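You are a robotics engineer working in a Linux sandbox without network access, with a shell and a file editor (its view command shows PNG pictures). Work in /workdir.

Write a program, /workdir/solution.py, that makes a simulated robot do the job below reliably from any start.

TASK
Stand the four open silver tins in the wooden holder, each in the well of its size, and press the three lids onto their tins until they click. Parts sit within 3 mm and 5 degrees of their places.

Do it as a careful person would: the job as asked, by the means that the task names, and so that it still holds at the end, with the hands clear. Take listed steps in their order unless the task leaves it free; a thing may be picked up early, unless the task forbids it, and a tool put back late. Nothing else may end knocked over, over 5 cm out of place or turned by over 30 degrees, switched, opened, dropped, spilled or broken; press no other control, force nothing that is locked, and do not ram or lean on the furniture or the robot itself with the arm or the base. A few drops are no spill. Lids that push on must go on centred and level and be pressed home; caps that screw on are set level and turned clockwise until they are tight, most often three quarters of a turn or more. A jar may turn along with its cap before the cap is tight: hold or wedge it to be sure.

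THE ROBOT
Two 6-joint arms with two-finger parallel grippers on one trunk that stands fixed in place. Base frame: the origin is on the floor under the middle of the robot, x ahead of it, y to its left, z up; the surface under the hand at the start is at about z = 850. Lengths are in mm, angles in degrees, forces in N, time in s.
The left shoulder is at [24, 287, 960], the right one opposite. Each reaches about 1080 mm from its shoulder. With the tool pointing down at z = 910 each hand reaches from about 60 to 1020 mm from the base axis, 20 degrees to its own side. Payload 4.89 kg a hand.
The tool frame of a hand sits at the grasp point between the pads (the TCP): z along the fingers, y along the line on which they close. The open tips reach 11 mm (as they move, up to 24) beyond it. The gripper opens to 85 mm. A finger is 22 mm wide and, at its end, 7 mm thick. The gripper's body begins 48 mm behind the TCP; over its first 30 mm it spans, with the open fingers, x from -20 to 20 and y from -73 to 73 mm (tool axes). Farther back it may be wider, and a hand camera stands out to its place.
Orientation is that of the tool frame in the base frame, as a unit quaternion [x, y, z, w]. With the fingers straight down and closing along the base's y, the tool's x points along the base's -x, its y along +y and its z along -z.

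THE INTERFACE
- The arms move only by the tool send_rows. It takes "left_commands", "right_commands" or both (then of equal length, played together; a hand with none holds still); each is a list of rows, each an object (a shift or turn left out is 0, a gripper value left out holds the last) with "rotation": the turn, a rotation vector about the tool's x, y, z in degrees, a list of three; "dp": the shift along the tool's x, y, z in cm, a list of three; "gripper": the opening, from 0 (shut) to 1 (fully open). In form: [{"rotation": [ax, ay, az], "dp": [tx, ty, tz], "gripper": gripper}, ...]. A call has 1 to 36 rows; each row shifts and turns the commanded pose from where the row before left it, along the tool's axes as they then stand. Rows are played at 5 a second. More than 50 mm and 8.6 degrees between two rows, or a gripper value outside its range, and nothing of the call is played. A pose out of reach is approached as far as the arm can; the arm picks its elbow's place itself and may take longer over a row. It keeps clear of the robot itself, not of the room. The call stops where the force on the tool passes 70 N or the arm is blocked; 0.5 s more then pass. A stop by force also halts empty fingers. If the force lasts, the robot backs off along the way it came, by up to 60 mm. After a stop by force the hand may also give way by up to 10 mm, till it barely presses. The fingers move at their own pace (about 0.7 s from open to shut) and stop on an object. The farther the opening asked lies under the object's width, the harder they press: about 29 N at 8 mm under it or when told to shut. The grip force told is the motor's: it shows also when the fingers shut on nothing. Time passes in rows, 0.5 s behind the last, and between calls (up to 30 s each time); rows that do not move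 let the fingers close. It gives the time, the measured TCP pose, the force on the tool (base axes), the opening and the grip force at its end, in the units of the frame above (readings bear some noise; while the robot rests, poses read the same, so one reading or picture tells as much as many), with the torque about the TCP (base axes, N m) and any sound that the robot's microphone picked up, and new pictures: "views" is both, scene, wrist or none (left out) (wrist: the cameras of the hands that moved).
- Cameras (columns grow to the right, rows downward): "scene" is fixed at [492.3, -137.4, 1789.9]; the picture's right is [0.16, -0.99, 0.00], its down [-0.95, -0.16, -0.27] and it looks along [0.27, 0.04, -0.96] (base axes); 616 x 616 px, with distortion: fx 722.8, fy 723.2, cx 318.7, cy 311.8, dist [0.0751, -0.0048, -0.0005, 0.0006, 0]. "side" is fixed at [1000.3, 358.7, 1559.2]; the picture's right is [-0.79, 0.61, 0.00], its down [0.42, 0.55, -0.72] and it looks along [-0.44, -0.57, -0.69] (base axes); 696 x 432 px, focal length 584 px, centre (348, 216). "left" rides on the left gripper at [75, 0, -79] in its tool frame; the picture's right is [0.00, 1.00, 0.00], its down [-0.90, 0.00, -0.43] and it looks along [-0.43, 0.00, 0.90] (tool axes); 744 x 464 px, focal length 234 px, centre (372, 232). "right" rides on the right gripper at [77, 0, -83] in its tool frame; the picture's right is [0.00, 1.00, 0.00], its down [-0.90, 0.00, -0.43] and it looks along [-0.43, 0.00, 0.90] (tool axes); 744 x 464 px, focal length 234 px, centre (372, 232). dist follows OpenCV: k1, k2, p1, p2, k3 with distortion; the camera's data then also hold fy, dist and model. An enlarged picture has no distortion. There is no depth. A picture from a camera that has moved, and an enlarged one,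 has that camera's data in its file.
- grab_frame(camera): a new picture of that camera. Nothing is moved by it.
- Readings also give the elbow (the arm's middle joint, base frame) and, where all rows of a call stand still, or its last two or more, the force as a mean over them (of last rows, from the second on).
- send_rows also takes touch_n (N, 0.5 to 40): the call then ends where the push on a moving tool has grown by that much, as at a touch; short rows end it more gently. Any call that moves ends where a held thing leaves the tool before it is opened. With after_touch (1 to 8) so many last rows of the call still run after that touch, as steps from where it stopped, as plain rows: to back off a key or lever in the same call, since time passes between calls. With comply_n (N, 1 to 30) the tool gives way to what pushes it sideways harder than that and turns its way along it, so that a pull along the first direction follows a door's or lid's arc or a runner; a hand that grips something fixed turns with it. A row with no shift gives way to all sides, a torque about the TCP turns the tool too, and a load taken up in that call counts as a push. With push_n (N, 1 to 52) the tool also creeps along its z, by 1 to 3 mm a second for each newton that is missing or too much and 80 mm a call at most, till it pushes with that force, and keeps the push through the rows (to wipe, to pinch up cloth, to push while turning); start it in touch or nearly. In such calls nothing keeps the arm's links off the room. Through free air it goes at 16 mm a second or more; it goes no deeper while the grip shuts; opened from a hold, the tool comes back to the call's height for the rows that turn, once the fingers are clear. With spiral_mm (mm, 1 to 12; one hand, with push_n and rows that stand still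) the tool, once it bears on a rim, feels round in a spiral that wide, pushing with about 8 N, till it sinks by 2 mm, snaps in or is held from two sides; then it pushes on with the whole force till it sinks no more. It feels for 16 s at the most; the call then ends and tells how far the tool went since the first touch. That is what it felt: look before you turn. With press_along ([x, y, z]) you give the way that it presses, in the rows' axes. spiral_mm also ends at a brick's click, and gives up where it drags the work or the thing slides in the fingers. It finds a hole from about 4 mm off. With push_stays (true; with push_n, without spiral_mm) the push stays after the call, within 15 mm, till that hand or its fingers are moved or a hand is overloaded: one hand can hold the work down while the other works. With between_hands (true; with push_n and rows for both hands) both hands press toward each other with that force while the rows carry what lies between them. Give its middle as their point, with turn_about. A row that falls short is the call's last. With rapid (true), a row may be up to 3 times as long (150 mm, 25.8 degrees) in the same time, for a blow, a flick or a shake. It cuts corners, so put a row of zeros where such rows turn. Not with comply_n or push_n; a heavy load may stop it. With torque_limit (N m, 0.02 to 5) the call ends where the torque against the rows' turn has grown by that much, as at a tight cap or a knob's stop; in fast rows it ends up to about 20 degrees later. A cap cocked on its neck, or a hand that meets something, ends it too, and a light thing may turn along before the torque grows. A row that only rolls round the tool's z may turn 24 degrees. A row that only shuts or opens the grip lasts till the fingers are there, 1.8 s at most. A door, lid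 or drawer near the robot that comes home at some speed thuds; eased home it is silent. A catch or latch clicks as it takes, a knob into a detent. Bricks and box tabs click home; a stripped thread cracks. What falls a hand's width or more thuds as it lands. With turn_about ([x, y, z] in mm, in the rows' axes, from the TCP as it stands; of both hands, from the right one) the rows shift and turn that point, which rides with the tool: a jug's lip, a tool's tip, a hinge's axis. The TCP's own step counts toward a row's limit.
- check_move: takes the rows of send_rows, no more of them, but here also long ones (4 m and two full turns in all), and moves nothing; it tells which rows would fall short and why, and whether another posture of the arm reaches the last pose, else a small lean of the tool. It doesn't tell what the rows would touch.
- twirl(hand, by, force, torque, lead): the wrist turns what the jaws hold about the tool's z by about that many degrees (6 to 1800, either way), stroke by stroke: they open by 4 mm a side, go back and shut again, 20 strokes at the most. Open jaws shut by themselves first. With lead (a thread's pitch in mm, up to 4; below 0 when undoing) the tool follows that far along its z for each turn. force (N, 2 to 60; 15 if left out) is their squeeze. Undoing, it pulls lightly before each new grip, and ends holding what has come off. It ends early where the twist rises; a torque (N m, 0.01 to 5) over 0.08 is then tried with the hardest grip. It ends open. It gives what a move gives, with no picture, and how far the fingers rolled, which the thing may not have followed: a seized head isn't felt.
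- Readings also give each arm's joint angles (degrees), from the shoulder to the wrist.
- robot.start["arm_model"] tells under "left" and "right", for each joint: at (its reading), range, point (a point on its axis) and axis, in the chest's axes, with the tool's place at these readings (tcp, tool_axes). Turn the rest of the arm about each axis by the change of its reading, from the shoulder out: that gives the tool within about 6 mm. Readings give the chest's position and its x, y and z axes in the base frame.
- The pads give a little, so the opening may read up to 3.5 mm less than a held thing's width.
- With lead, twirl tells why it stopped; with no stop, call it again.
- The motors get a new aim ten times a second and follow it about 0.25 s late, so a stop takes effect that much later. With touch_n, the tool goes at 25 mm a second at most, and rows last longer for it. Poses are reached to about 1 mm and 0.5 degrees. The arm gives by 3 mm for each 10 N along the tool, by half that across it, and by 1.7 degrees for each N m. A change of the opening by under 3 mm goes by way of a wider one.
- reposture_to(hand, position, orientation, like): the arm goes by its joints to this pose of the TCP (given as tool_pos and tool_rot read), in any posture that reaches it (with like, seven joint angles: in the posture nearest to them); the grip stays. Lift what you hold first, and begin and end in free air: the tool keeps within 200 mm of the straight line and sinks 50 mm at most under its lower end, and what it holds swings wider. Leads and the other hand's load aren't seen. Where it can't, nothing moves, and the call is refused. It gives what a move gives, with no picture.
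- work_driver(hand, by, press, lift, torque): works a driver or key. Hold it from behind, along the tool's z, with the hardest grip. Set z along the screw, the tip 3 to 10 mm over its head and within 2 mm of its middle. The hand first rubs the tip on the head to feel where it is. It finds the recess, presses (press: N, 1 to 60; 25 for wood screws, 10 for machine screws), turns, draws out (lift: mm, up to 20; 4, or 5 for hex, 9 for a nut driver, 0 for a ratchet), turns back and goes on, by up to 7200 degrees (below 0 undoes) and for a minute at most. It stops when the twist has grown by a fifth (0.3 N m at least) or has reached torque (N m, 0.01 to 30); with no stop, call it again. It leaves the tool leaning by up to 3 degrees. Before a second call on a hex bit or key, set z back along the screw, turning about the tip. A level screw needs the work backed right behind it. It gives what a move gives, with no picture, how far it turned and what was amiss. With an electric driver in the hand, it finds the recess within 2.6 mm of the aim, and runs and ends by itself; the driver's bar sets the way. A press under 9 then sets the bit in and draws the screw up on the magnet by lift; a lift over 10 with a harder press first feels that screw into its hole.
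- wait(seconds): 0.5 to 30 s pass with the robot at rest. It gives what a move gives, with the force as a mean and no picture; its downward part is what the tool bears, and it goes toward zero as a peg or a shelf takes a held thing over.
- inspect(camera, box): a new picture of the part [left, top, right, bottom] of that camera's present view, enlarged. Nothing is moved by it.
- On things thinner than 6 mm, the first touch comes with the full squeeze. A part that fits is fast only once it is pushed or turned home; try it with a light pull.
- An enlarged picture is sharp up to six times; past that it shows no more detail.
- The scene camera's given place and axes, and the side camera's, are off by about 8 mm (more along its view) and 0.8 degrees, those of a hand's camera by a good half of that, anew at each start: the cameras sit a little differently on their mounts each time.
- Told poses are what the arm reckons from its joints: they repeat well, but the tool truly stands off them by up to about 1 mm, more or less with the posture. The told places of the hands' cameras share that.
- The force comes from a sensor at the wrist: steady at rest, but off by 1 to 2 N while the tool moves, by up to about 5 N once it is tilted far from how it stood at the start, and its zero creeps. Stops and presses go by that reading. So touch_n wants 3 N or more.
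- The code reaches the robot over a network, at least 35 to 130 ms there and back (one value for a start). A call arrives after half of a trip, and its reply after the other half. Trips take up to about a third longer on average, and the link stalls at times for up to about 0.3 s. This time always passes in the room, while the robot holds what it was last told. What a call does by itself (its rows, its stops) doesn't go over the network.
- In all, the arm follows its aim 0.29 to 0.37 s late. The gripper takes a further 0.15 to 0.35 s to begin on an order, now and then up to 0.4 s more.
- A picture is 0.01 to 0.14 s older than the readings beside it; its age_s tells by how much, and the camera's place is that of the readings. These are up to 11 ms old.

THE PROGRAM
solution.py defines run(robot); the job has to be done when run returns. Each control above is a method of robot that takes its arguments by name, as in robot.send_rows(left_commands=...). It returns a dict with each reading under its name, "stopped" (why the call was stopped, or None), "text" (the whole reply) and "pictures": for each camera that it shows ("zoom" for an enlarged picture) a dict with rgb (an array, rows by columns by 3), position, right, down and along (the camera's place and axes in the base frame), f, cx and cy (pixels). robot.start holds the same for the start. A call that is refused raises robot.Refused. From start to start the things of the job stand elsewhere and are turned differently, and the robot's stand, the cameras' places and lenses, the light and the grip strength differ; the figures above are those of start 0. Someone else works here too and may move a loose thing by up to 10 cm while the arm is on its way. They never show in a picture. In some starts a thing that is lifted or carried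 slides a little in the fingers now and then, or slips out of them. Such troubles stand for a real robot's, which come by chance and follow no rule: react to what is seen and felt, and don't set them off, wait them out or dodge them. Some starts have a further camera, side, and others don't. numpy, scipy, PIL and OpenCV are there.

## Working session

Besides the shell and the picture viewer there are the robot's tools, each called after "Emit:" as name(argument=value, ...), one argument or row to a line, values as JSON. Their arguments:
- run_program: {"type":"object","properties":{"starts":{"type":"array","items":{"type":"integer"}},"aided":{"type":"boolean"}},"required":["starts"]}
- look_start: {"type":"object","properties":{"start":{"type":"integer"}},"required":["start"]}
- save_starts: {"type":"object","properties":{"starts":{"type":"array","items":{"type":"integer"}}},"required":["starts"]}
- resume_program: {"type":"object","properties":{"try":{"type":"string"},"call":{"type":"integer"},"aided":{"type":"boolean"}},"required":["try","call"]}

Start 0 reads:
clock: 0.0
left_tool_pos: [540.1, 150.4, 1116.4]
left_tool_rot: [0.0, 1.0, 0.0, 0.0]
left_ft_force: [0.0, 0.0, 0.0]
left_ft_torque: [0.0, 0.0, 0.0]
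left_width: 85.0
left_gripper_force: 0.1
left_joint angles: [15.2, 5.8, 0.0, 87.8, 93.6, 90.0, 15.2]
left_elbow: [98.9, 402.0, 1383.2]
right_tool_pos: [616.6, -435.9, 1117.9]
right_tool_rot: [0.0, 1.0, 0.0, 0.001]
right_ft_force: [0.0, 0.0, 0.0]
right_ft_torque: [0.0, 0.0, 0.0]
right_width: 85.0
right_gripper_force: 0.1
right_joint angles: [-15.6, 6.6, 0.0, 86.7, 93.4, 90.0, -15.5]
right_elbow: [108.9, -426.0, 1381.8]
chest position: [0.2, 0.0, 960.0]
chest axes: [[1.0, 0.0, 0.0], [0.0, 1.0, 0.0], [0.0, 0.0, 1.0]]
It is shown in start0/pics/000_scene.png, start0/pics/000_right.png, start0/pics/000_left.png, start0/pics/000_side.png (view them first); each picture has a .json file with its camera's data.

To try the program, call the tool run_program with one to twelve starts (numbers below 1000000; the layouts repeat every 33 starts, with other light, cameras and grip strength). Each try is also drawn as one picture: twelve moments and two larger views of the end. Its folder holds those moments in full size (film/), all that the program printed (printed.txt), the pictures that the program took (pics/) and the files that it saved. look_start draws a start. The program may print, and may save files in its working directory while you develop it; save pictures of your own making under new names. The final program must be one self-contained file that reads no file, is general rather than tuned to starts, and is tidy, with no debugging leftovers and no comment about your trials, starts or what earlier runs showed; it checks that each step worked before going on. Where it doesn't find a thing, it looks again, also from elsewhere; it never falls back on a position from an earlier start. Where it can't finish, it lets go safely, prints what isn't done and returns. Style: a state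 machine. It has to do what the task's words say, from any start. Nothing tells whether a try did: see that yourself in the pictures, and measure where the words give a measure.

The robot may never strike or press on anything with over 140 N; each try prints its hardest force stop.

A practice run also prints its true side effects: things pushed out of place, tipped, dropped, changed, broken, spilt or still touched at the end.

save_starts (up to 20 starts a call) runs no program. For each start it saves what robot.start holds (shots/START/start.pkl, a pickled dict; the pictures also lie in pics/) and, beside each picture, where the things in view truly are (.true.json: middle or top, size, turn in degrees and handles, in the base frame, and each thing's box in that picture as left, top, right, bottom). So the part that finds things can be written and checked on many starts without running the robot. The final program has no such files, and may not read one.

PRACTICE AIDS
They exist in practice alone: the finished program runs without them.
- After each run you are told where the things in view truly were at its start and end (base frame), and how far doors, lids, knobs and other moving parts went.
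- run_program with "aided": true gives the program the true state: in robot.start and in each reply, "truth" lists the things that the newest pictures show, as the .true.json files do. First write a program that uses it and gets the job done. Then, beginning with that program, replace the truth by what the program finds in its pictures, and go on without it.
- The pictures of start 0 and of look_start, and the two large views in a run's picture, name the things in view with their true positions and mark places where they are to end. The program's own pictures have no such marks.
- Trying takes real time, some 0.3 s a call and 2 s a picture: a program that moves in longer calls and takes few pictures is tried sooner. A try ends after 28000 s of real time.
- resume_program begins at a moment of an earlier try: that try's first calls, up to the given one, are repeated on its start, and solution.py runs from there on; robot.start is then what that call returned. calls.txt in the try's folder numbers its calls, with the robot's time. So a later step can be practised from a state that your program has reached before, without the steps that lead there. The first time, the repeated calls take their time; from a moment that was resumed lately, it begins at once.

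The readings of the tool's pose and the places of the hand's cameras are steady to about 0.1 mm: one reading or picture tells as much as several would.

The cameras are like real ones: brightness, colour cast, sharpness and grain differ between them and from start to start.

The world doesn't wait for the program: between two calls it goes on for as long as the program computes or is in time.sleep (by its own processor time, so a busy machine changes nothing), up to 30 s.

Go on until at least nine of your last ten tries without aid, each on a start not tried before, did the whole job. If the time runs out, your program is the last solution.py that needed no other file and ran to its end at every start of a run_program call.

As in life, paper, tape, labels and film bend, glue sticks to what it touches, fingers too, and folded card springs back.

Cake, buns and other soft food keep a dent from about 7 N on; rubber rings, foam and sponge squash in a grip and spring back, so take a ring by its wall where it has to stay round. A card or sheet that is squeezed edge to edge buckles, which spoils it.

```bash
cd /workdir; ls -laR . | head -50; cat start0/pics/*.json; nproc; python3 -V
```

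```text
.:
total 16
drwxr-xr-x  4 agent agent 4096 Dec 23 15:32 .
drwxr-xr-x 22 root  root  4096 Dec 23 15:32 ..
drwxr-xr-x  2 agent agent 4096 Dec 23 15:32 pics
drwxr-xr-x  3 agent agent 4096 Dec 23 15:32 start0

./pics:
total 8
drwxr-xr-x 2 agent agent 4096 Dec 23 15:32 .
drwxr-xr-x 4 agent agent 4096 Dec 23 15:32 ..

./start0:
total 12
drwxr-xr-x 3 agent agent 4096 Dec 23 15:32 .
drwxr-xr-x 4 agent agent 4096 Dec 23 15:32 ..
drwxr-xr-x 2 agent agent 4096 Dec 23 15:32 pics

./start0/pics:
total 2024
drwxr-xr-x 2 agent agent   4096 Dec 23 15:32 .
drwxr-xr-x 3 agent agent   4096 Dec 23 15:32 ..
-rw-r--r-- 1 agent agent    189 Jan  1  1970 000_left.json
-rw-r--r-- 1 agent agent 442277 Jan  1  1970 000_left.png
-rw-r--r-- 1 agent agent    192 Jan  1  1970 000_right.json
-rw-r--r-- 1 agent agent 538214 Jan  1  1970 000_right.png
-rw-r--r-- 1 agent agent    275 Jan  1  1970 000_scene.json
-rw-r--r-- 1 agent agent 549627 Jan  1  1970 000_scene.png
-rw-r--r-- 1 agent agent    197 Jan  1  1970 000_side.json
-rw-r--r-- 1 agent agent 510564 Jan  1  1970 000_side.png
{"position": [464.3, 150.4, 1196.7], "right": [-0.0011, 1.0, -0.0006], "down": [0.902, 0.0013, 0.4317], "along": [0.4317, 0.0, -0.902], "f": 234.1, "cx": 372.0, "cy": 232.0, "age_s": 0.125}{"position": [540.4, -436.7, 1200.6], "right": [-0.0004, 1.0, -0.0001], "down": [0.9013, 0.0004, 0.4331], "along": [0.4331, 0.0, -0.9013], "f": 234.1, "cx": 372.0, "cy": 232.0, "age_s": 0.125}{"position": [492.3, -137.4, 1789.9], "right": [0.1628, -0.9867, 0.0], "down": [-0.9495, -0.1567, -0.2717], "along": [0.2681, 0.0442, -0.9624], "f": 722.8, "cx": 318.7, "cy": 311.8, "fy": 723.2, "dist": [0.0751, -0.0048, -0.0005, 0.0006, 0], "model": "radial", "age_s": 0.11}{"position": [1000.3, 358.7, 1559.2], "right": [-0.7937, 0.6084, 0.0],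 "down": [0.4206, 0.5486, -0.7226], "along": [-0.4396, -0.5735, -0.6913], "f": 584.4, "cx": 348.0, "cy": 216.0, "age_s": 0.097}2
Python 3.13.15
```

View /workdir/start0/pics/000_scene.png

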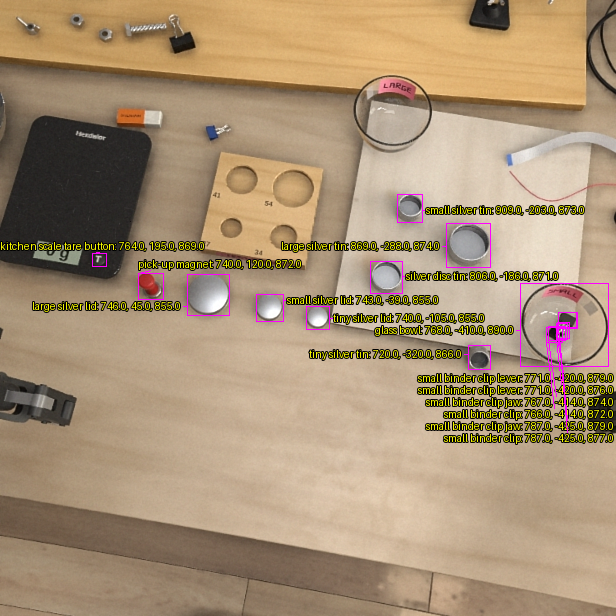

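View /workdir/start0/pics/000_right.png

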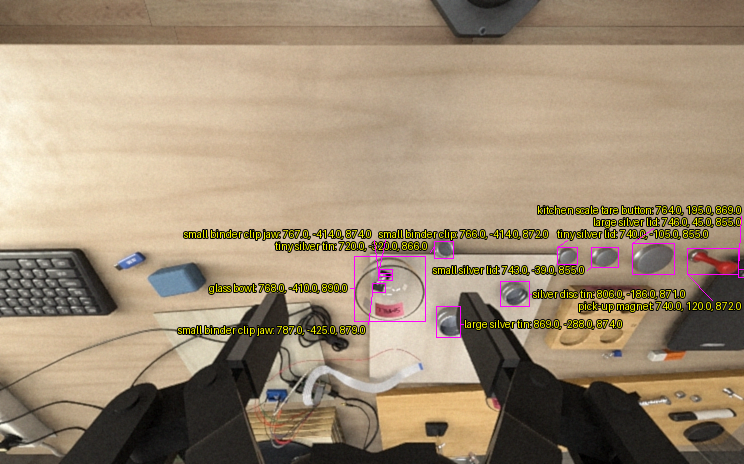

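View /workdir/start0/pics/000_left.png

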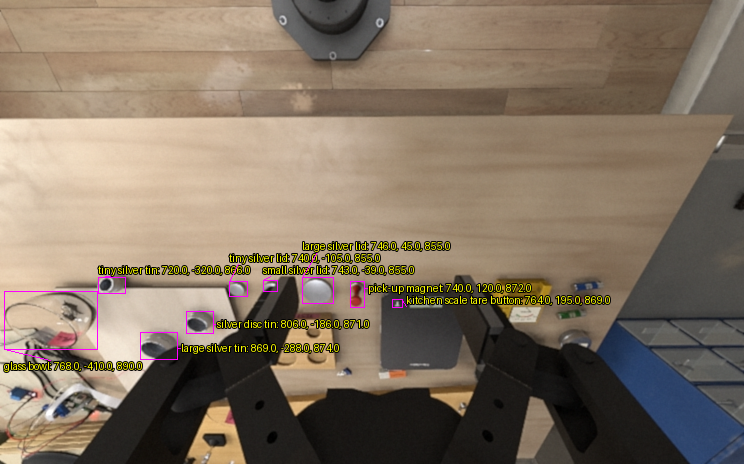

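View /workdir/start0/pics/000_side.png

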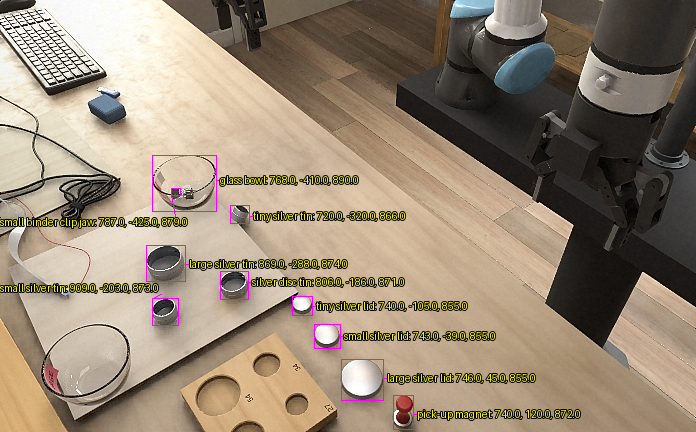

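Emit:
save_starts(
  starts=[0,1,2,3,4,5,6,7,8,9,10,11,12,13,14,15,16,17,18,19],
)

```text
shots/0: start.pkl, pics/000_scene.true.json, pics/000_right.true.json, pics/000_left.true.json, pics/000_side.true.json
shots/1: start.pkl, pics/000_scene.true.json, pics/000_right.true.json, pics/000_left.true.json, pics/000_side.true.json
shots/2: start.pkl, pics/000_scene.true.json, pics/000_right.true.json, pics/000_left.true.json, pics/000_side.true.json
shots/3: start.pkl, pics/000_scene.true.json, pics/000_right.true.json, pics/000_left.true.json, pics/000_side.true.json
shots/4: start.pkl, pics/000_scene.true.json, pics/000_right.true.json, pics/000_left.true.json, pics/000_side.true.json
shots/5: start.pkl, pics/000_scene.true.json, pics/000_right.true.json, pics/000_left.true.json, pics/000_side.true.json
shots/6: start.pkl, pics/000_scene.true.json, pics/000_right.true.json, pics/000_left.true.json, pics/000_side.true.json
shots/7: start.pkl, pics/000_scene.true.json, pics/000_right.true.json, pics/000_left.true.json, pics/000_side.true.json
shots/8: start.pkl, pics/000_scene.true.json, pics/000_right.true.json, pics/000_left.true.json, pics/000_side.true.json
shots/9: start.pkl, pics/000_scene.true.json, pics/000_right.true.json, pics/000_left.true.json, pics/000_side.true.json
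shots/10: start.pkl, pics/000_scene.true.json, pics/000_right.true.json, pics/000_left.true.json, pics/000_side.true.json
shots/11: start.pkl, pics/000_scene.true.json, pics/000_right.true.json, pics/000_left.true.json, pics/000_side.true.json
shots/12: start.pkl, pics/000_scene.true.json, pics/000_right.true.json, pics/000_left.true.json, pics/000_side.true.json
shots/13: start.pkl, pics/000_scene.true.json, pics/000_right.true.json, pics/000_left.true.json, pics/000_side.true.json
shots/14: start.pkl, pics/000_scene.true.json, pics/000_right.true.json, pics/000_left.true.json, pics/000_side.true.json
shots/15: start.pkl, pics/000_scene.true.json, pics/000_right.true.json, pics/000_left.true.json, pics/000_side.true.json
shots/16: start.pkl, pics/000_scene.true.json, pics/000_right.true.json, pics/000_left.true.json, pics/000_side.true.json
shots/17: start.pkl, pics/000_scene.true.json, pics/000_right.true.json, pics/000_left.true.json, pics/000_side.true.json
shots/18: start.pkl, pics/000_scene.true.json, pics/000_right.true.json, pics/000_left.true.json, pics/000_side.true.json
shots/19: start.pkl, pics/000_scene.true.json, pics/000_right.true.json, pics/000_left.true.json, pics/000_side.true.json
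```

Emit:
save_starts(
  starts=[20,21,22,23,24,25,26,27,28,29,30,31,32,33,34,35,36,37,38,39],
)

```text
shots/20: start.pkl, pics/000_scene.true.json, pics/000_right.true.json, pics/000_left.true.json, pics/000_side.true.json
shots/21: start.pkl, pics/000_scene.true.json, pics/000_right.true.json, pics/000_left.true.json, pics/000_side.true.json
shots/22: start.pkl, pics/000_scene.true.json, pics/000_right.true.json, pics/000_left.true.json, pics/000_side.true.json
shots/23: start.pkl, pics/000_scene.true.json, pics/000_right.true.json, pics/000_left.true.json, pics/000_side.true.json
shots/24: start.pkl, pics/000_scene.true.json, pics/000_right.true.json, pics/000_left.true.json, pics/000_side.true.json
shots/25: start.pkl, pics/000_scene.true.json, pics/000_right.true.json, pics/000_left.true.json, pics/000_side.true.json
shots/26: start.pkl, pics/000_scene.true.json, pics/000_right.true.json, pics/000_left.true.json, pics/000_side.true.json
shots/27: start.pkl, pics/000_scene.true.json, pics/000_right.true.json, pics/000_left.true.json, pics/000_side.true.json
shots/28: start.pkl, pics/000_scene.true.json, pics/000_right.true.json, pics/000_left.true.json, pics/000_side.true.json
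shots/29: start.pkl, pics/000_scene.true.json, pics/000_right.true.json, pics/000_left.true.json, pics/000_side.true.json
shots/30: start.pkl, pics/000_scene.true.json, pics/000_right.true.json, pics/000_left.true.json, pics/000_side.true.json
shots/31: start.pkl, pics/000_scene.true.json, pics/000_right.true.json, pics/000_left.true.json, pics/000_side.true.json
shots/32: start.pkl, pics/000_scene.true.json, pics/000_right.true.json, pics/000_left.true.json, pics/000_side.true.json
shots/33: start.pkl, pics/000_scene.true.json, pics/000_right.true.json, pics/000_left.true.json, pics/000_side.true.json
shots/34: start.pkl, pics/000_scene.true.json, pics/000_right.true.json, pics/000_left.true.json, pics/000_side.true.json
shots/35: start.pkl, pics/000_scene.true.json, pics/000_right.true.json, pics/000_left.true.json, pics/000_side.true.json
shots/36: start.pkl, pics/000_scene.true.json, pics/000_right.true.json, pics/000_left.true.json, pics/000_side.true.json
shots/37: start.pkl, pics/000_scene.true.json, pics/000_right.true.json, pics/000_left.true.json, pics/000_side.true.json
shots/38: start.pkl, pics/000_scene.true.json, pics/000_right.true.json, pics/000_left.true.json, pics/000_side.true.json
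shots/39: start.pkl, pics/000_scene.true.json, pics/000_right.true.json, pics/000_left.true.json, pics/000_side.true.json
```

```bash
cd /workdir; ls shots/0 shots/0/pics; cat shots/0/pics/000_scene.true.json; python3 -c "
import pickle
s=pickle.load(open('shots/0/start.pkl','rb'))
for k,v in s.items():
    if k=='pictures':
        for c,p in v.items(): print(c,{a:(b if a!='rgb' else b.shape) for a,b in p.items()})
    else: print(k,':',v)
"
```

```text
shots/0:
pics
start.pkl

shots/0/pics:
000_left.json
000_left.png
000_left.true.json
000_right.json
000_right.png
000_right.true.json
000_scene.json
000_scene.png
000_scene.true.json
000_side.json
000_side.png
000_side.true.json
{"time_s": 0.0, "things": [{"name": "tiny silver tin", "centre": [720.0, -320.0, 866.0], "size": [27.0, 27.0, 21.0], "yaw": -80.0, "tilt": 37, "foot_top_z": [848.0, 884.0], "box": [468, 345, 490, 369]}, {"name": "small silver tin", "centre": [909.0, -203.0, 873.0], "size": [33.0, 33.0, 21.0], "yaw": -95.0, "tilt": 0, "foot_top_z": [862.0, 883.0], "box": [397, 194, 422, 222]}, {"name": "silver disc tin", "centre": [806.0, -186.0, 871.0], "size": [40.0, 40.0, 19.0], "yaw": 37.0, "tilt": 0, "foot_top_z": [862.0, 881.0], "box": [370, 261, 402, 293]}, {"name": "large silver tin", "centre": [869.0, -288.0, 874.0], "size": [54.0, 54.0, 24.0], "yaw": -28.0, "tilt": 0, "foot_top_z": [862.0, 886.0], "box": [446, 223, 490, 267]}, {"name": "tiny silver lid", "centre": [740.0, -105.0, 855.0], "size": [30.0, 30.0, 10.0], "yaw": -90.0, "tilt": 0, "foot_top_z": [850.0, 860.0], "box": [306, 306, 329, 329]}, {"name": "small silver lid", "centre": [743.0, -39.0, 855.0], "size": [36.0, 36.0, 10.0], "yaw": -75.0, "tilt": 0, "foot_top_z": [850.0, 860.0], "box": [256, 294, 283, 321]}, {"name": "large silver lid", "centre":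 [746.0, 45.0, 855.0], "size": [57.0, 57.0, 10.0], "yaw": -108.0, "tilt": 0, "foot_top_z": [850.0, 860.0], "box": [187, 274, 229, 315]}, {"name": "glass bowl", "centre": [768.0, -410.0, 890.0], "size": [105.0, 105.0, 56.0], "yaw": -95.0, "tilt": 0, "foot_top_z": [862.0, 918.0], "box": [520, 283, 608, 366]}, {"name": "small binder clip lever", "centre": [771.0, -420.0, 879.0], "moves": "turns", "axis": [0.32, 0.95, 0.03], "pivot": [781.0, -423.0, 878.0], "now": -0.0, "shut_open": [0.0, 160.0], "box": [557, 322, 569, 338]}, {"name": "small binder clip lever", "centre": [771.0, -420.0, 876.0], "moves": "turns", "axis": [-0.32, -0.95, -0.03], "pivot": [781.0, -423.0, 876.0], "now": -0.0, "shut_open": [0.0, 160.0], "box": [556, 323, 567, 339]}, {"name": "small binder clip jaw", "centre": [767.0, -414.0, 874.0], "moves": "turns", "axis": [-0.42, -0.91, 0.0], "pivot": [762.0, -412.0, 876.0], "now": -0.0, "shut_open": [0.0, 38.0], "box": [548, 326, 565, 340]}, {"name": "small binder clip", "centre": [766.0, -414.0, 872.0], "size": [19.0, 12.0, 8.0], "yaw": -115.0, "tilt": 3, "foot_top_z": [867.0, 876.0], "box": [546, 327, 562, 342]}, {"name": "small binder clip jaw", "centre": [787.0, -425.0, 879.0], "moves": "turns", "axis": [0.32, 0.95, 0.03], "pivot": [792.0, -427.0, 881.0], "now": -0.0, "shut_open": [0.0, 38.0], "box": [558, 312, 576, 327]}, {"name": "small binder clip", "centre": [787.0, -425.0, 877.0], "size": [19.0, 12.0, 8.0], "yaw": 71.0, "tilt": 3, "foot_top_z": [872.0, 882.0], "box": [558, 312, 577, 328]}, {"name": "pick-up magnet", "centre": [740.0, 120.0, 872.0], "size": [25.0, 25.0, 45.0], "yaw": -90.0, "tilt": 0, "foot_top_z": [850.0, 895.0], "box": [138, 273, 163, 299]}, {"name": "kitchen scale tare button", "centre": [764.0, 195.0, 869.0], "handles": [[764.0, 195.0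, 871.0]], "moves": "slides", "axis": [0.0, 0.0, -1.0], "now": -0.0, "shut_open": [0.0, 2.0], "box": [92, 253, 106, 266]}]}stopped : None
text : clock: 0.0
left_tool_pos: [540.1, 150.4, 1116.4]
left_tool_rot: [0.0, 1.0, 0.0, 0.0]
left_ft_force: [0.0, 0.0, 0.0]
left_ft_torque: [0.0, 0.0, 0.0]
left_width: 85.0
left_gripper_force: 0.1
left_joint angles: [15.2, 5.8, 0.0, 87.8, 93.6, 90.0, 15.2]
left_elbow: [98.9, 402.0, 1383.2]
right_tool_pos: [616.6, -435.9, 1117.9]
right_tool_rot: [0.0, 1.0, 0.0, 0.001]
right_ft_force: [0.0, 0.0, 0.0]
right_ft_torque: [0.0, 0.0, 0.0]
right_width: 85.0
right_gripper_force: 0.1
right_joint angles: [-15.6, 6.6, 0.0, 86.7, 93.4, 90.0, -15.5]
right_elbow: [108.9, -426.0, 1381.8]
chest position: [0.2, 0.0, 960.0]
chest axes: [[1.0, 0.0, 0.0], [0.0, 1.0, 0.0], [0.0, 0.0, 1.0]]
clock : 0.0
left_tool_pos : [540.1, 150.4, 1116.4]
left_tool_rot : [0.0, 1.0, 0.0, 0.0]
left_ft_force : [0.0, 0.0, 0.0]
left_ft_torque : [0.0, 0.0, 0.0]
left_width : 85.0
left_gripper_force : 0.1
left_joint angles : [15.2, 5.8, 0.0, 87.8, 93.6, 90.0, 15.2]
left_elbow : [98.9, 402.0, 1383.2]
right_tool_pos : [616.6, -435.9, 1117.9]
right_tool_rot : [0.0, 1.0, 0.0, 0.001]
right_ft_force : [0.0, 0.0, 0.0]
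right_ft_torque : [0.0, 0.0, 0.0]
right_width : 85.0
right_gripper_force : 0.1
right_joint angles : [-15.6, 6.6, 0.0, 86.7, 93.4, 90.0, -15.5]
right_elbow : [108.9, -426.0, 1381.8]
chest position : [0.2, 0.0, 960.0]
chest axes : [[1.0, 0.0, 0.0], [0.0, 1.0, 0.0], [0.0, 0.0, 1.0]]
scene {'position': array([ 492.3, -137.4, 1789.9]), 'right': array([ 0.1628, -0.9867,  0.    ]), 'down': array([-0.9495, -0.1567, -0.2717]), 'along': array([ 0.2681,  0.0442, -0.9624]), 'f': 722.8, 'cx': 318.7, 'cy': 311.8, 'fy': 723.2, 'dist': array([ 0.0751, -0.0048, -0.0005,  0.0006,  0.    ]), 'model': 'radial', 'age_s': 0.11, 'rgb': (616, 616, 3)}
right {'position': array([ 540.4, -436.7, 1200.6]), 'right': array([-4.e-04,  1.e+00, -1.e-04]), 'down': array([9.013e-01, 4.000e-04, 4.331e-01]), 'along': array([ 0.4331,  0.    , -0.9013]), 'f': 234.1, 'cx': 372.0, 'cy': 232.0, 'age_s': 0.125, 'rgb': (464, 744, 3)}
left {'position': array([ 464.3,  150.4, 1196.7]), 'right': array([-1.1e-03,  1.0e+00, -6.0e-04]), 'down': array([0.902 , 0.0013, 0.4317]), 'along': array([ 0.4317,  0.    , -0.902 ]), 'f': 234.1, 'cx': 372.0, 'cy': 232.0, 'age_s': 0.125, 'rgb': (464, 744, 3)}
side {'position': array([1000.3,  358.7, 1559.2]), 'right': array([-0.7937,  0.6084,  0.    ]), 'down': array([ 0.4206,  0.5486, -0.7226]), 'along': array([-0.4396, -0.5735, -0.6913]), 'f': 584.4, 'cx': 348.0, 'cy': 216.0, 'age_s': 0.097, 'rgb': (432, 696, 3)}
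arm_model : {'left': {'at': [15.22, 5.77, 0.0, 87.79, 93.6, 89.99, 15.23], 'range': [[-170.0, 170.0], [-95.0, 112.0], [0.0, 0.0], [2.0, 164.0], [-66.0, 273.0], [-170.0, 170.0], [-175.0, 175.0]], 'point': [[60.0, 420.0, 0.0], [23.8, 286.8, 0.0], [23.8, 286.8, 0.0], [99.4, 402.0, 422.9], [476.9, 299.3, 398.5], [443.5, 176.8, 398.5], [540.1, 150.5, 298.6]], 'axis': [[0.0, 0.0, -1.0], [0.2626, 0.9649, 0.0], [0.0, 0.0, 0.0], [0.2626, 0.9649, 0.0], [-0.2626, -0.9649, 0.0], [0.9649, -0.2626, 0.0008], [-0.0007, 0.0003, 1.0]], 'slides': [False, False, False, False, False, False, False], 'tcp': [540.2, 150.4, 156.5], 'tool_axes': [[-1.0, -0.0001, -0.0007], [-0.0001, 1.0, -0.0003], [0.0007, -0.0003, -1.0]]}, 'right': {'at': [-15.56, 6.58, 0.0, 86.7, 93.37, 89.97, -15.52], 'range': [[-170.0, 170.0], [-95.0, 112.0], [0.0, 0.0], [2.0, 164.0], [-66.0, 273.0], [-170.0, 170.0], [-175.0, 175.0]], 'point': [[60.0, -420.0, 0.0], [97.0, -287.1, 0.0], [97.0, -287.1, 0.0], [108.8, -426.3, 422.2], [485.8, -531.3, 399.8], [519.9, -408.9, 399.8], [616.4, -435.8, 300.0]], 'axis': [[0.0, 0.0, 1.0], [0.2682, 0.9634, 0.0], [0.0, 0.0, 0.0], [0.2682, 0.9634, 0.0], [-0.2682, -0.9634, 0.0], [-0.9634, 0.2682, -0.0017], [0.0018, 0.0, -1.0]], 'slides': [False, False, False, False, False, False, False], 'tcp': [616.6, -435.8, 157.9], 'tool_axes': [[-1.0, 0.0006, -0.0018], [0.0006, 1.0, 0.0], [0.0018, 0.0, -1.0]]}}
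```

```bash
cd /workdir; cat > mont.py <<'E'
import pickle,sys,numpy as np,cv2
def load(i): return pickle.load(open(f'shots/{i}/start.pkl','rb'))
if __name__=='__main__':
    for g in range(0,40,6):
        ims=[]
        for i in range(g,g+6):
            if i<40:
                im=load(i)['pictures']['scene']['rgb'].copy()
                print(i,im.shape, list(load(i)['pictures']))
                im=cv2.resize(im,(616,616))
                cv2.putText(im,str(i),(5,600),0,1,(255,0,0),2)
            else: im=np.zeros((616,616,3),np.uint8)
            ims.append(im)
        m=np.vstack([np.hstack(ims[:3]),np.hstack(ims[3:])])
        cv2.imwrite(f'pics/m{g}.png',m[...,::-1])
E
python3 mont.py | head -50
python3 - <<'E'
import json
for i in range(40):
    d={}
    for c in ['scene','left','right','side']:
        try:
            for t in json.load(open(f'/workdir/shots/{i}/pics/000_{c}.true.json'))['things']: d[t['name']]=t
        except Exception as e: pass
    print(i,' | '.join(f"{n.replace('silver ','')} {[int(x) for x in t['centre']]} {int(t['size'][0])}x{int(t['size'][2])}"+(f" TILT{t['tilt']}" if t['tilt'] else '') for n,t in sorted(d.items()) if 'silver' in n))
E
```

```text
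0 (616, 616, 3) ['scene', 'right', 'left', 'side']
1 (616, 616, 3) ['scene', 'right', 'left', 'side']
2 (616, 616, 3) ['scene', 'right', 'left', 'side']
3 (616, 616, 3) ['scene', 'right', 'left', 'side']
4 (616, 616, 3) ['scene', 'right', 'left', 'side']
5 (616, 616, 3) ['scene', 'right', 'left', 'side']
6 (616, 616, 3) ['scene', 'right', 'left', 'side']
7 (616, 616, 3) ['scene', 'right', 'left', 'side']
8 (616, 616, 3) ['scene', 'right', 'left', 'side']
9 (616, 616, 3) ['scene', 'right', 'left', 'side']
10 (616, 616, 3) ['scene', 'right', 'left', 'side']
11 (616, 616, 3) ['scene', 'right', 'left', 'side']
12 (616, 616, 3) ['scene', 'right', 'left', 'side']
13 (616, 616, 3) ['scene', 'right', 'left', 'side']
14 (616, 616, 3) ['scene', 'right', 'left', 'side']
15 (616, 616, 3) ['scene', 'right', 'left', 'side']
16 (616, 616, 3) ['scene', 'right', 'left', 'side']
17 (616, 616, 3) ['scene', 'right', 'left', 'side']
18 (616, 616, 3) ['scene', 'right', 'left', 'side']
19 (616, 616, 3) ['scene', 'right', 'left', 'side']
20 (616, 616, 3) ['scene', 'right', 'left', 'side']
21 (616, 616, 3) ['scene', 'right', 'left', 'side']
22 (616, 616, 3) ['scene', 'right', 'left', 'side']
23 (616, 616, 3) ['scene', 'right', 'left', 'side']
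24 (616, 616, 3) ['scene', 'right', 'left', 'side']
25 (616, 616, 3) ['scene', 'right', 'left', 'side']
26 (616, 616, 3) ['scene', 'right', 'left', 'side']
27 (616, 616, 3) ['scene', 'right', 'left', 'side']
28 (616, 616, 3) ['scene', 'right', 'left', 'side']
29 (616, 616, 3) ['scene', 'right', 'left', 'side']
30 (616, 616, 3) ['scene', 'right', 'left', 'side']
31 (616, 616, 3) ['scene', 'right', 'left', 'side']
32 (616, 616, 3) ['scene', 'right', 'left', 'side']
33 (616, 616, 3) ['scene', 'right', 'left', 'side']
34 (616, 616, 3) ['scene', 'right', 'left', 'side']
35 (616, 616, 3) ['scene', 'right', 'left', 'side']
36 (616, 616, 3) ['scene', 'right', 'left', 'side']
37 (616, 616, 3) ['scene', 'right', 'left', 'side']
38 (616, 616, 3) ['scene', 'right', 'left', 'side']
39 (616, 616, 3) ['scene', 'right', 'left', 'side']
0 large lid [746, 45, 855] 57x10 | large tin [869, -288, 874] 54x24 | disc tin [806, -186, 871] 40x19 | small lid [743, -39, 855] 36x10 | small tin [909, -203, 873] 33x21 | tiny lid [740, -105, 855] 30x10 | tiny tin [720, -320, 866] 27x21 TILT37
1 large lid [754, 118, 855] 57x10 | large tin [894, -248, 874] 54x24 | disc tin [837, -128, 871] 40x19 | small lid [727, 43, 855] 36x10 | small tin [927, -87, 873] 33x21 | tiny lid [740, -5, 855] 30x10 | tiny tin [786, -108, 873] 27x21
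2 large lid [655, 148, 855] 57x10 | large tin [787, -200, 874] 54x24 | disc tin [735, -117, 871] 40x19 | small lid [651, 80, 855] 36x10 | small tin [818, -132, 873] 33x21 | tiny lid [641, 23, 855] 30x10 | tiny tin [661, -203, 873] 27x21
3 large lid [632, 204, 855] 57x10 | large tin [771, -165, 874] 54x24 | disc tin [731, -35, 871] 40x19 | small lid [627, 101, 855] 36x10 | small tin [801, -57, 873] 33x21 | tiny lid [640, 45, 855] 30x10 | tiny tin [666, -46, 873] 27x21
4 large lid [738, 139, 855] 57x10 | large tin [902, -229, 874] 54x24 | disc tin [833, -123, 871] 40x19 | small lid [761, 66, 855] 36x10 | small tin [928, -131, 873] 33x21 | tiny lid [717, 5, 855] 30x10 | tiny tin [754, -89, 873] 27x21
5 large lid [733, 104, 855] 57x10 | large tin [911, -324, 874] 54x24 | disc tin [843, -192, 871] 40x19 | small lid [753, 20, 855] 36x10 | small tin [930, -167, 873] 33x21 | tiny lid [740, -55, 855] 30x10 | tiny tin [756, -286, 873] 27x21
6 large lid [757, 89, 855] 57x10 | large tin [885, -265, 874] 54x24 | disc tin [837, -178, 871] 40x19 | small lid [730, 3, 855] 36x10 | small tin [920, -165, 873] 33x21 | tiny lid [740, -55, 855] 30x10 | tiny tin [759, -167, 873] 27x21
7 large lid [644, 98, 855] 57x10 | large tin [785, -265, 874] 54x24 | disc tin [722, -144, 871] 40x19 | small lid [625, 19, 855] 36x10 | small tin [820, -165, 873] 33x21 | tiny lid [640, -55, 855] 30x10 | tiny tin [659, -216, 873] 27x21
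8 large lid [671, 147, 855] 57x10 | large tin [812, -210, 874] 54x24 | disc tin [763, -119, 871] 40x19 | small lid [693, 73, 855] 36x10 | small tin [838, -117, 873] 33x21 | tiny lid [690, 3, 855] 30x10 | tiny tin [667, -135, 873] 27x21
9 large lid [727, 104, 855] 57x10 | large tin [901, -246, 874] 54x24 | disc tin [842, -157, 871] 40x19 | small lid [759, 8, 855] 36x10 | small tin [930, -137, 873] 33x21 | tiny lid [717, -61, 855] 30x10 | tiny tin [725, -258, 863] 27x21 TILT89
10 large lid [737, 106, 855] 57x10 | large tin [917, -250, 874] 54x24 | disc tin [818, -158, 871] 40x19 | small lid [730, 5, 855] 36x10 | small tin [906, -134, 873] 33x21 | tiny lid [740, -55, 855] 30x10 | tiny tin [781, -280, 873] 27x21
11 large lid [686, 98, 855] 57x10 | large tin [835, -265, 874] 54x24 | disc tin [777, -164, 871] 40x19 | small lid [674, 9, 855] 36x10 | small tin [876, -182, 873] 33x21 | tiny lid [677, -50, 855] 30x10 | tiny tin [674, -278, 863] 27x21 TILT89
12 large lid [756, 37, 855] 57x10 | large tin [892, -298, 874] 54x24 | disc tin [825, -190, 871] 40x19 | small lid [726, -46, 855] 36x10 | small tin [927, -219, 873] 33x21 | tiny lid [740, -105, 855] 30x10 | tiny tin [712, -324, 863] 27x21 TILT89
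13 large lid [749, 198, 855] 57x10 | large tin [912, -198, 874] 54x24 | disc tin [815, -100, 871] 40x19 | small lid [744, 112, 855] 36x10 | small tin [896, -36, 873] 33x21 | tiny lid [740, 45, 855] 30x10 | tiny tin [818, -156, 873] 27x21
14 large lid [688, 191, 855] 57x10 | large tin [844, -227, 874] 54x24 | disc tin [787, -73, 871] 40x19 | small lid [751, 269, 855] 36x10 | small tin [849, -37, 873] 33x21 | tiny lid [666, 57, 855] 30x10 | tiny tin [703, -49, 873] 27x21
15 large lid [756, 30, 855] 57x10 | large tin [920, -363, 874] 54x24 | disc tin [837, -228, 871] 40x19 | small lid [819, 113, 855] 36x10 | small tin [920, -215, 873] 33x21 | tiny lid [730, -100, 855] 30x10 | tiny tin [752, -277, 873] 27x21
16 large lid [736, 184, 855] 57x10 | large tin [826, -171, 874] 54x24 | disc tin [768, -60, 871] 40x19 | small lid [751, 94, 855] 36x10 | small tin [867, -74, 873] 33x21 | tiny lid [740, 45, 855] 30x10 | tiny tin [732, -174, 873] 27x21
17 large lid [689, 245, 855] 57x10 | large tin [835, -115, 874] 54x24 | disc tin [787, -28, 871] 40x19 | small lid [700, 164, 855] 36x10 | small tin [852, -18, 873] 33x21 | tiny lid [687, 100, 855] 30x10 | tiny tin [674, -142, 863] 27x21 TILT89
18 large lid [646, 244, 855] 57x10 | large tin [785, -115, 874] 54x24 | disc tin [765, -38, 871] 40x19 | small lid [645, 151, 855] 36x10 | small tin [820, -15, 873] 33x21 | tiny lid [632, 96, 855] 30x10 | tiny tin [653, -48, 873] 27x21
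19 large lid [675, 240, 855] 57x10 | large tin [849, -146, 874] 54x24 | disc tin [783, -28, 871] 40x19 | small lid [692, 147, 855] 36x10 | small tin [867, -19, 873] 33x21 | tiny lid [690, 95, 855] 30x10 | tiny tin [669, -64, 863] 27x21 TILT89
20 large lid [755, 147, 855] 57x10 | large tin [894, -220, 874] 54x24 | disc tin [826, -126, 871] 40x19 | small lid [732, 62, 855] 36x10 | small tin [908, -141, 873] 33x21 | tiny lid [732, -4, 855] 30x10 | tiny tin [749, -204, 873] 27x21
21 large lid [752, 194, 855] 57x10 | large tin [839, -154, 874] 54x24 | disc tin [802, -30, 871] 40x19 | small lid [757, 119, 855] 36x10 | small tin [882, -57, 873] 33x21 | tiny lid [740, 45, 855] 30x10 | tiny tin [740, -37, 873] 27x21
22 large lid [695, 105, 855] 57x10 | large tin [819, -262, 874] 54x24 | disc tin [774, -174, 871] 40x19 | small lid [670, 39, 855] 36x10 | small tin [857, -163, 873] 33x21 | tiny lid [684, -51, 855] 30x10 | tiny tin [757, -220, 873] 27x21
23 large lid [681, 135, 855] 57x10 | large tin [858, -256, 874] 54x24 | disc tin [756, -141, 871] 40x19 | small lid [705, 58, 855] 36x10 | small tin [870, -115, 873] 33x21 | tiny lid [690, -5, 855] 30x10 | tiny tin [742, -218, 873] 27x21
24 large lid [644, 35, 855] 57x10 | large tin [805, -332, 874] 54x24 | disc tin [761, -200, 871] 40x19 | small lid [641, -41, 855] 36x10 | small tin [830, -223, 873] 33x21 | tiny lid [640, -105, 855] 30x10 | tiny tin [719, -324, 873] 27x21
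25 large lid [692, 127, 855] 57x10 | large tin [857, -227, 874] 54x24 | disc tin [760, -103, 871] 40x19 | small lid [685, 53, 855] 36x10 | small tin [852, -139, 873] 33x21 | tiny lid [690, -5, 855] 30x10 | tiny tin [764, -215, 873] 27x21
26 large lid [698, 107, 855] 57x10 | large tin [855, -292, 874] 54x24 | disc tin [761, -159, 871] 40x19 | small lid [677, 22, 855] 36x10 | small tin [886, -183, 873] 33x21 | tiny lid [682, -38, 855] 30x10 | tiny tin [670, -250, 863] 27x21 TILT89
27 large lid [691, 37, 855] 57x10 | large tin [828, -316, 874] 54x24 | disc tin [783, -228, 871] 40x19 | small lid [687, -34, 855] 36x10 | small tin [843, -229, 873] 33x21 | tiny lid [683, -103, 855] 30x10 | tiny tin [727, -252, 873] 27x21
28 large lid [744, 99, 855] 57x10 | large tin [893, -326, 874] 54x24 | disc tin [851, -159, 871] 40x19 | small lid [755, 20, 855] 36x10 | small tin [919, -163, 873] 33x21 | tiny lid [717, -37, 855] 30x10 | tiny tin [778, -175, 873] 27x21
29 large lid [631, 82, 855] 57x10 | large tin [818, -310, 874] 54x24 | disc tin [728, -145, 871] 40x19 | small lid [640, 20, 855] 36x10 | small tin [792, -142, 873] 33x21 | tiny lid [646, -38, 855] 30x10 | tiny tin [667, -213, 873] 27x21
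30 large lid [725, 145, 855] 57x10 | large tin [885, -215, 874] 54x24 | disc tin [834, -101, 871] 40x19 | small lid [730, 59, 855] 36x10 | small tin [942, -101, 873] 33x21 | tiny lid [715, 0, 855] 30x10 | tiny tin [770, -123, 873] 27x21
31 large lid [734, 141, 855] 57x10 | large tin [916, -246, 874] 54x24 | disc tin [837, -128, 871] 40x19 | small lid [739, 68, 855] 36x10 | small tin [896, -92, 873] 33x21 | tiny lid [723, -2, 855] 30x10 | tiny tin [796, -241, 873] 27x21
32 large lid [753, 201, 855] 57x10 | large tin [911, -224, 874] 54x24 | disc tin [837, -78, 871] 40x19 | small lid [725, 108, 855] 36x10 | small tin [902, -51, 873] 33x21 | tiny lid [717, 37, 855] 30x10 | tiny tin [765, -83, 873] 27x21
33 large lid [746, 45, 855] 57x10 | large tin [869, -288, 874] 54x24 | disc tin [806, -186, 871] 40x19 | small lid [743, -39, 855] 36x10 | small tin [909, -203, 873] 33x21 | tiny lid [740, -105, 855] 30x10 | tiny tin [720, -320, 866] 27x21 TILT37
34 large lid [754, 117, 855] 57x10 | large tin [894, -248, 874] 54x24 | disc tin [837, -128, 871] 40x19 | small lid [727, 43, 855] 36x10 | small tin [927, -87, 873] 33x21 | tiny lid [740, -5, 855] 30x10 | tiny tin [786, -108, 873] 27x21
35 large lid [655, 148, 855] 57x10 | large tin [787, -201, 874] 54x24 | disc tin [735, -117, 871] 40x19 | small lid [651, 80, 855] 36x10 | small tin [818, -132, 873] 33x21 | tiny lid [641, 23, 855] 30x10 | tiny tin [661, -203, 873] 27x21
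36 large lid [632, 204, 855] 57x10 | large tin [771, -165, 874] 54x24 | disc tin [731, -35, 871] 40x19 | small lid [627, 101, 855] 36x10 | small tin [801, -57, 873] 33x21 | tiny lid [640, 45, 855] 30x10 | tiny tin [666, -46, 873] 27x21
37 large lid [738, 139, 855] 57x10 | large tin [902, -229, 874] 54x24 | disc tin [833, -123, 871] 40x19 | small lid [761, 66, 855] 36x10 | small tin [928, -131, 873] 33x21 | tiny lid [717, 5, 855] 30x10 | tiny tin [754, -89, 873] 27x21
38 large lid [733, 104, 855] 57x10 | large tin [911, -324, 874] 54x24 | disc tin [843, -192, 871] 40x19 | small lid [753, 19, 855] 36x10 | small tin [930, -167, 873] 33x21 | tiny lid [740, -55, 855] 30x10 | tiny tin [756, -286, 873] 27x21
39 large lid [757, 89, 855] 57x10 | large tin [885, -265, 874] 54x24 | disc tin [837, -178, 871] 40x19 | small lid [730, 3, 855] 36x10 | small tin [920, -165, 873] 33x21 | tiny lid [740, -55, 855] 30x10 | tiny tin [759, -167, 873] 27x21
```

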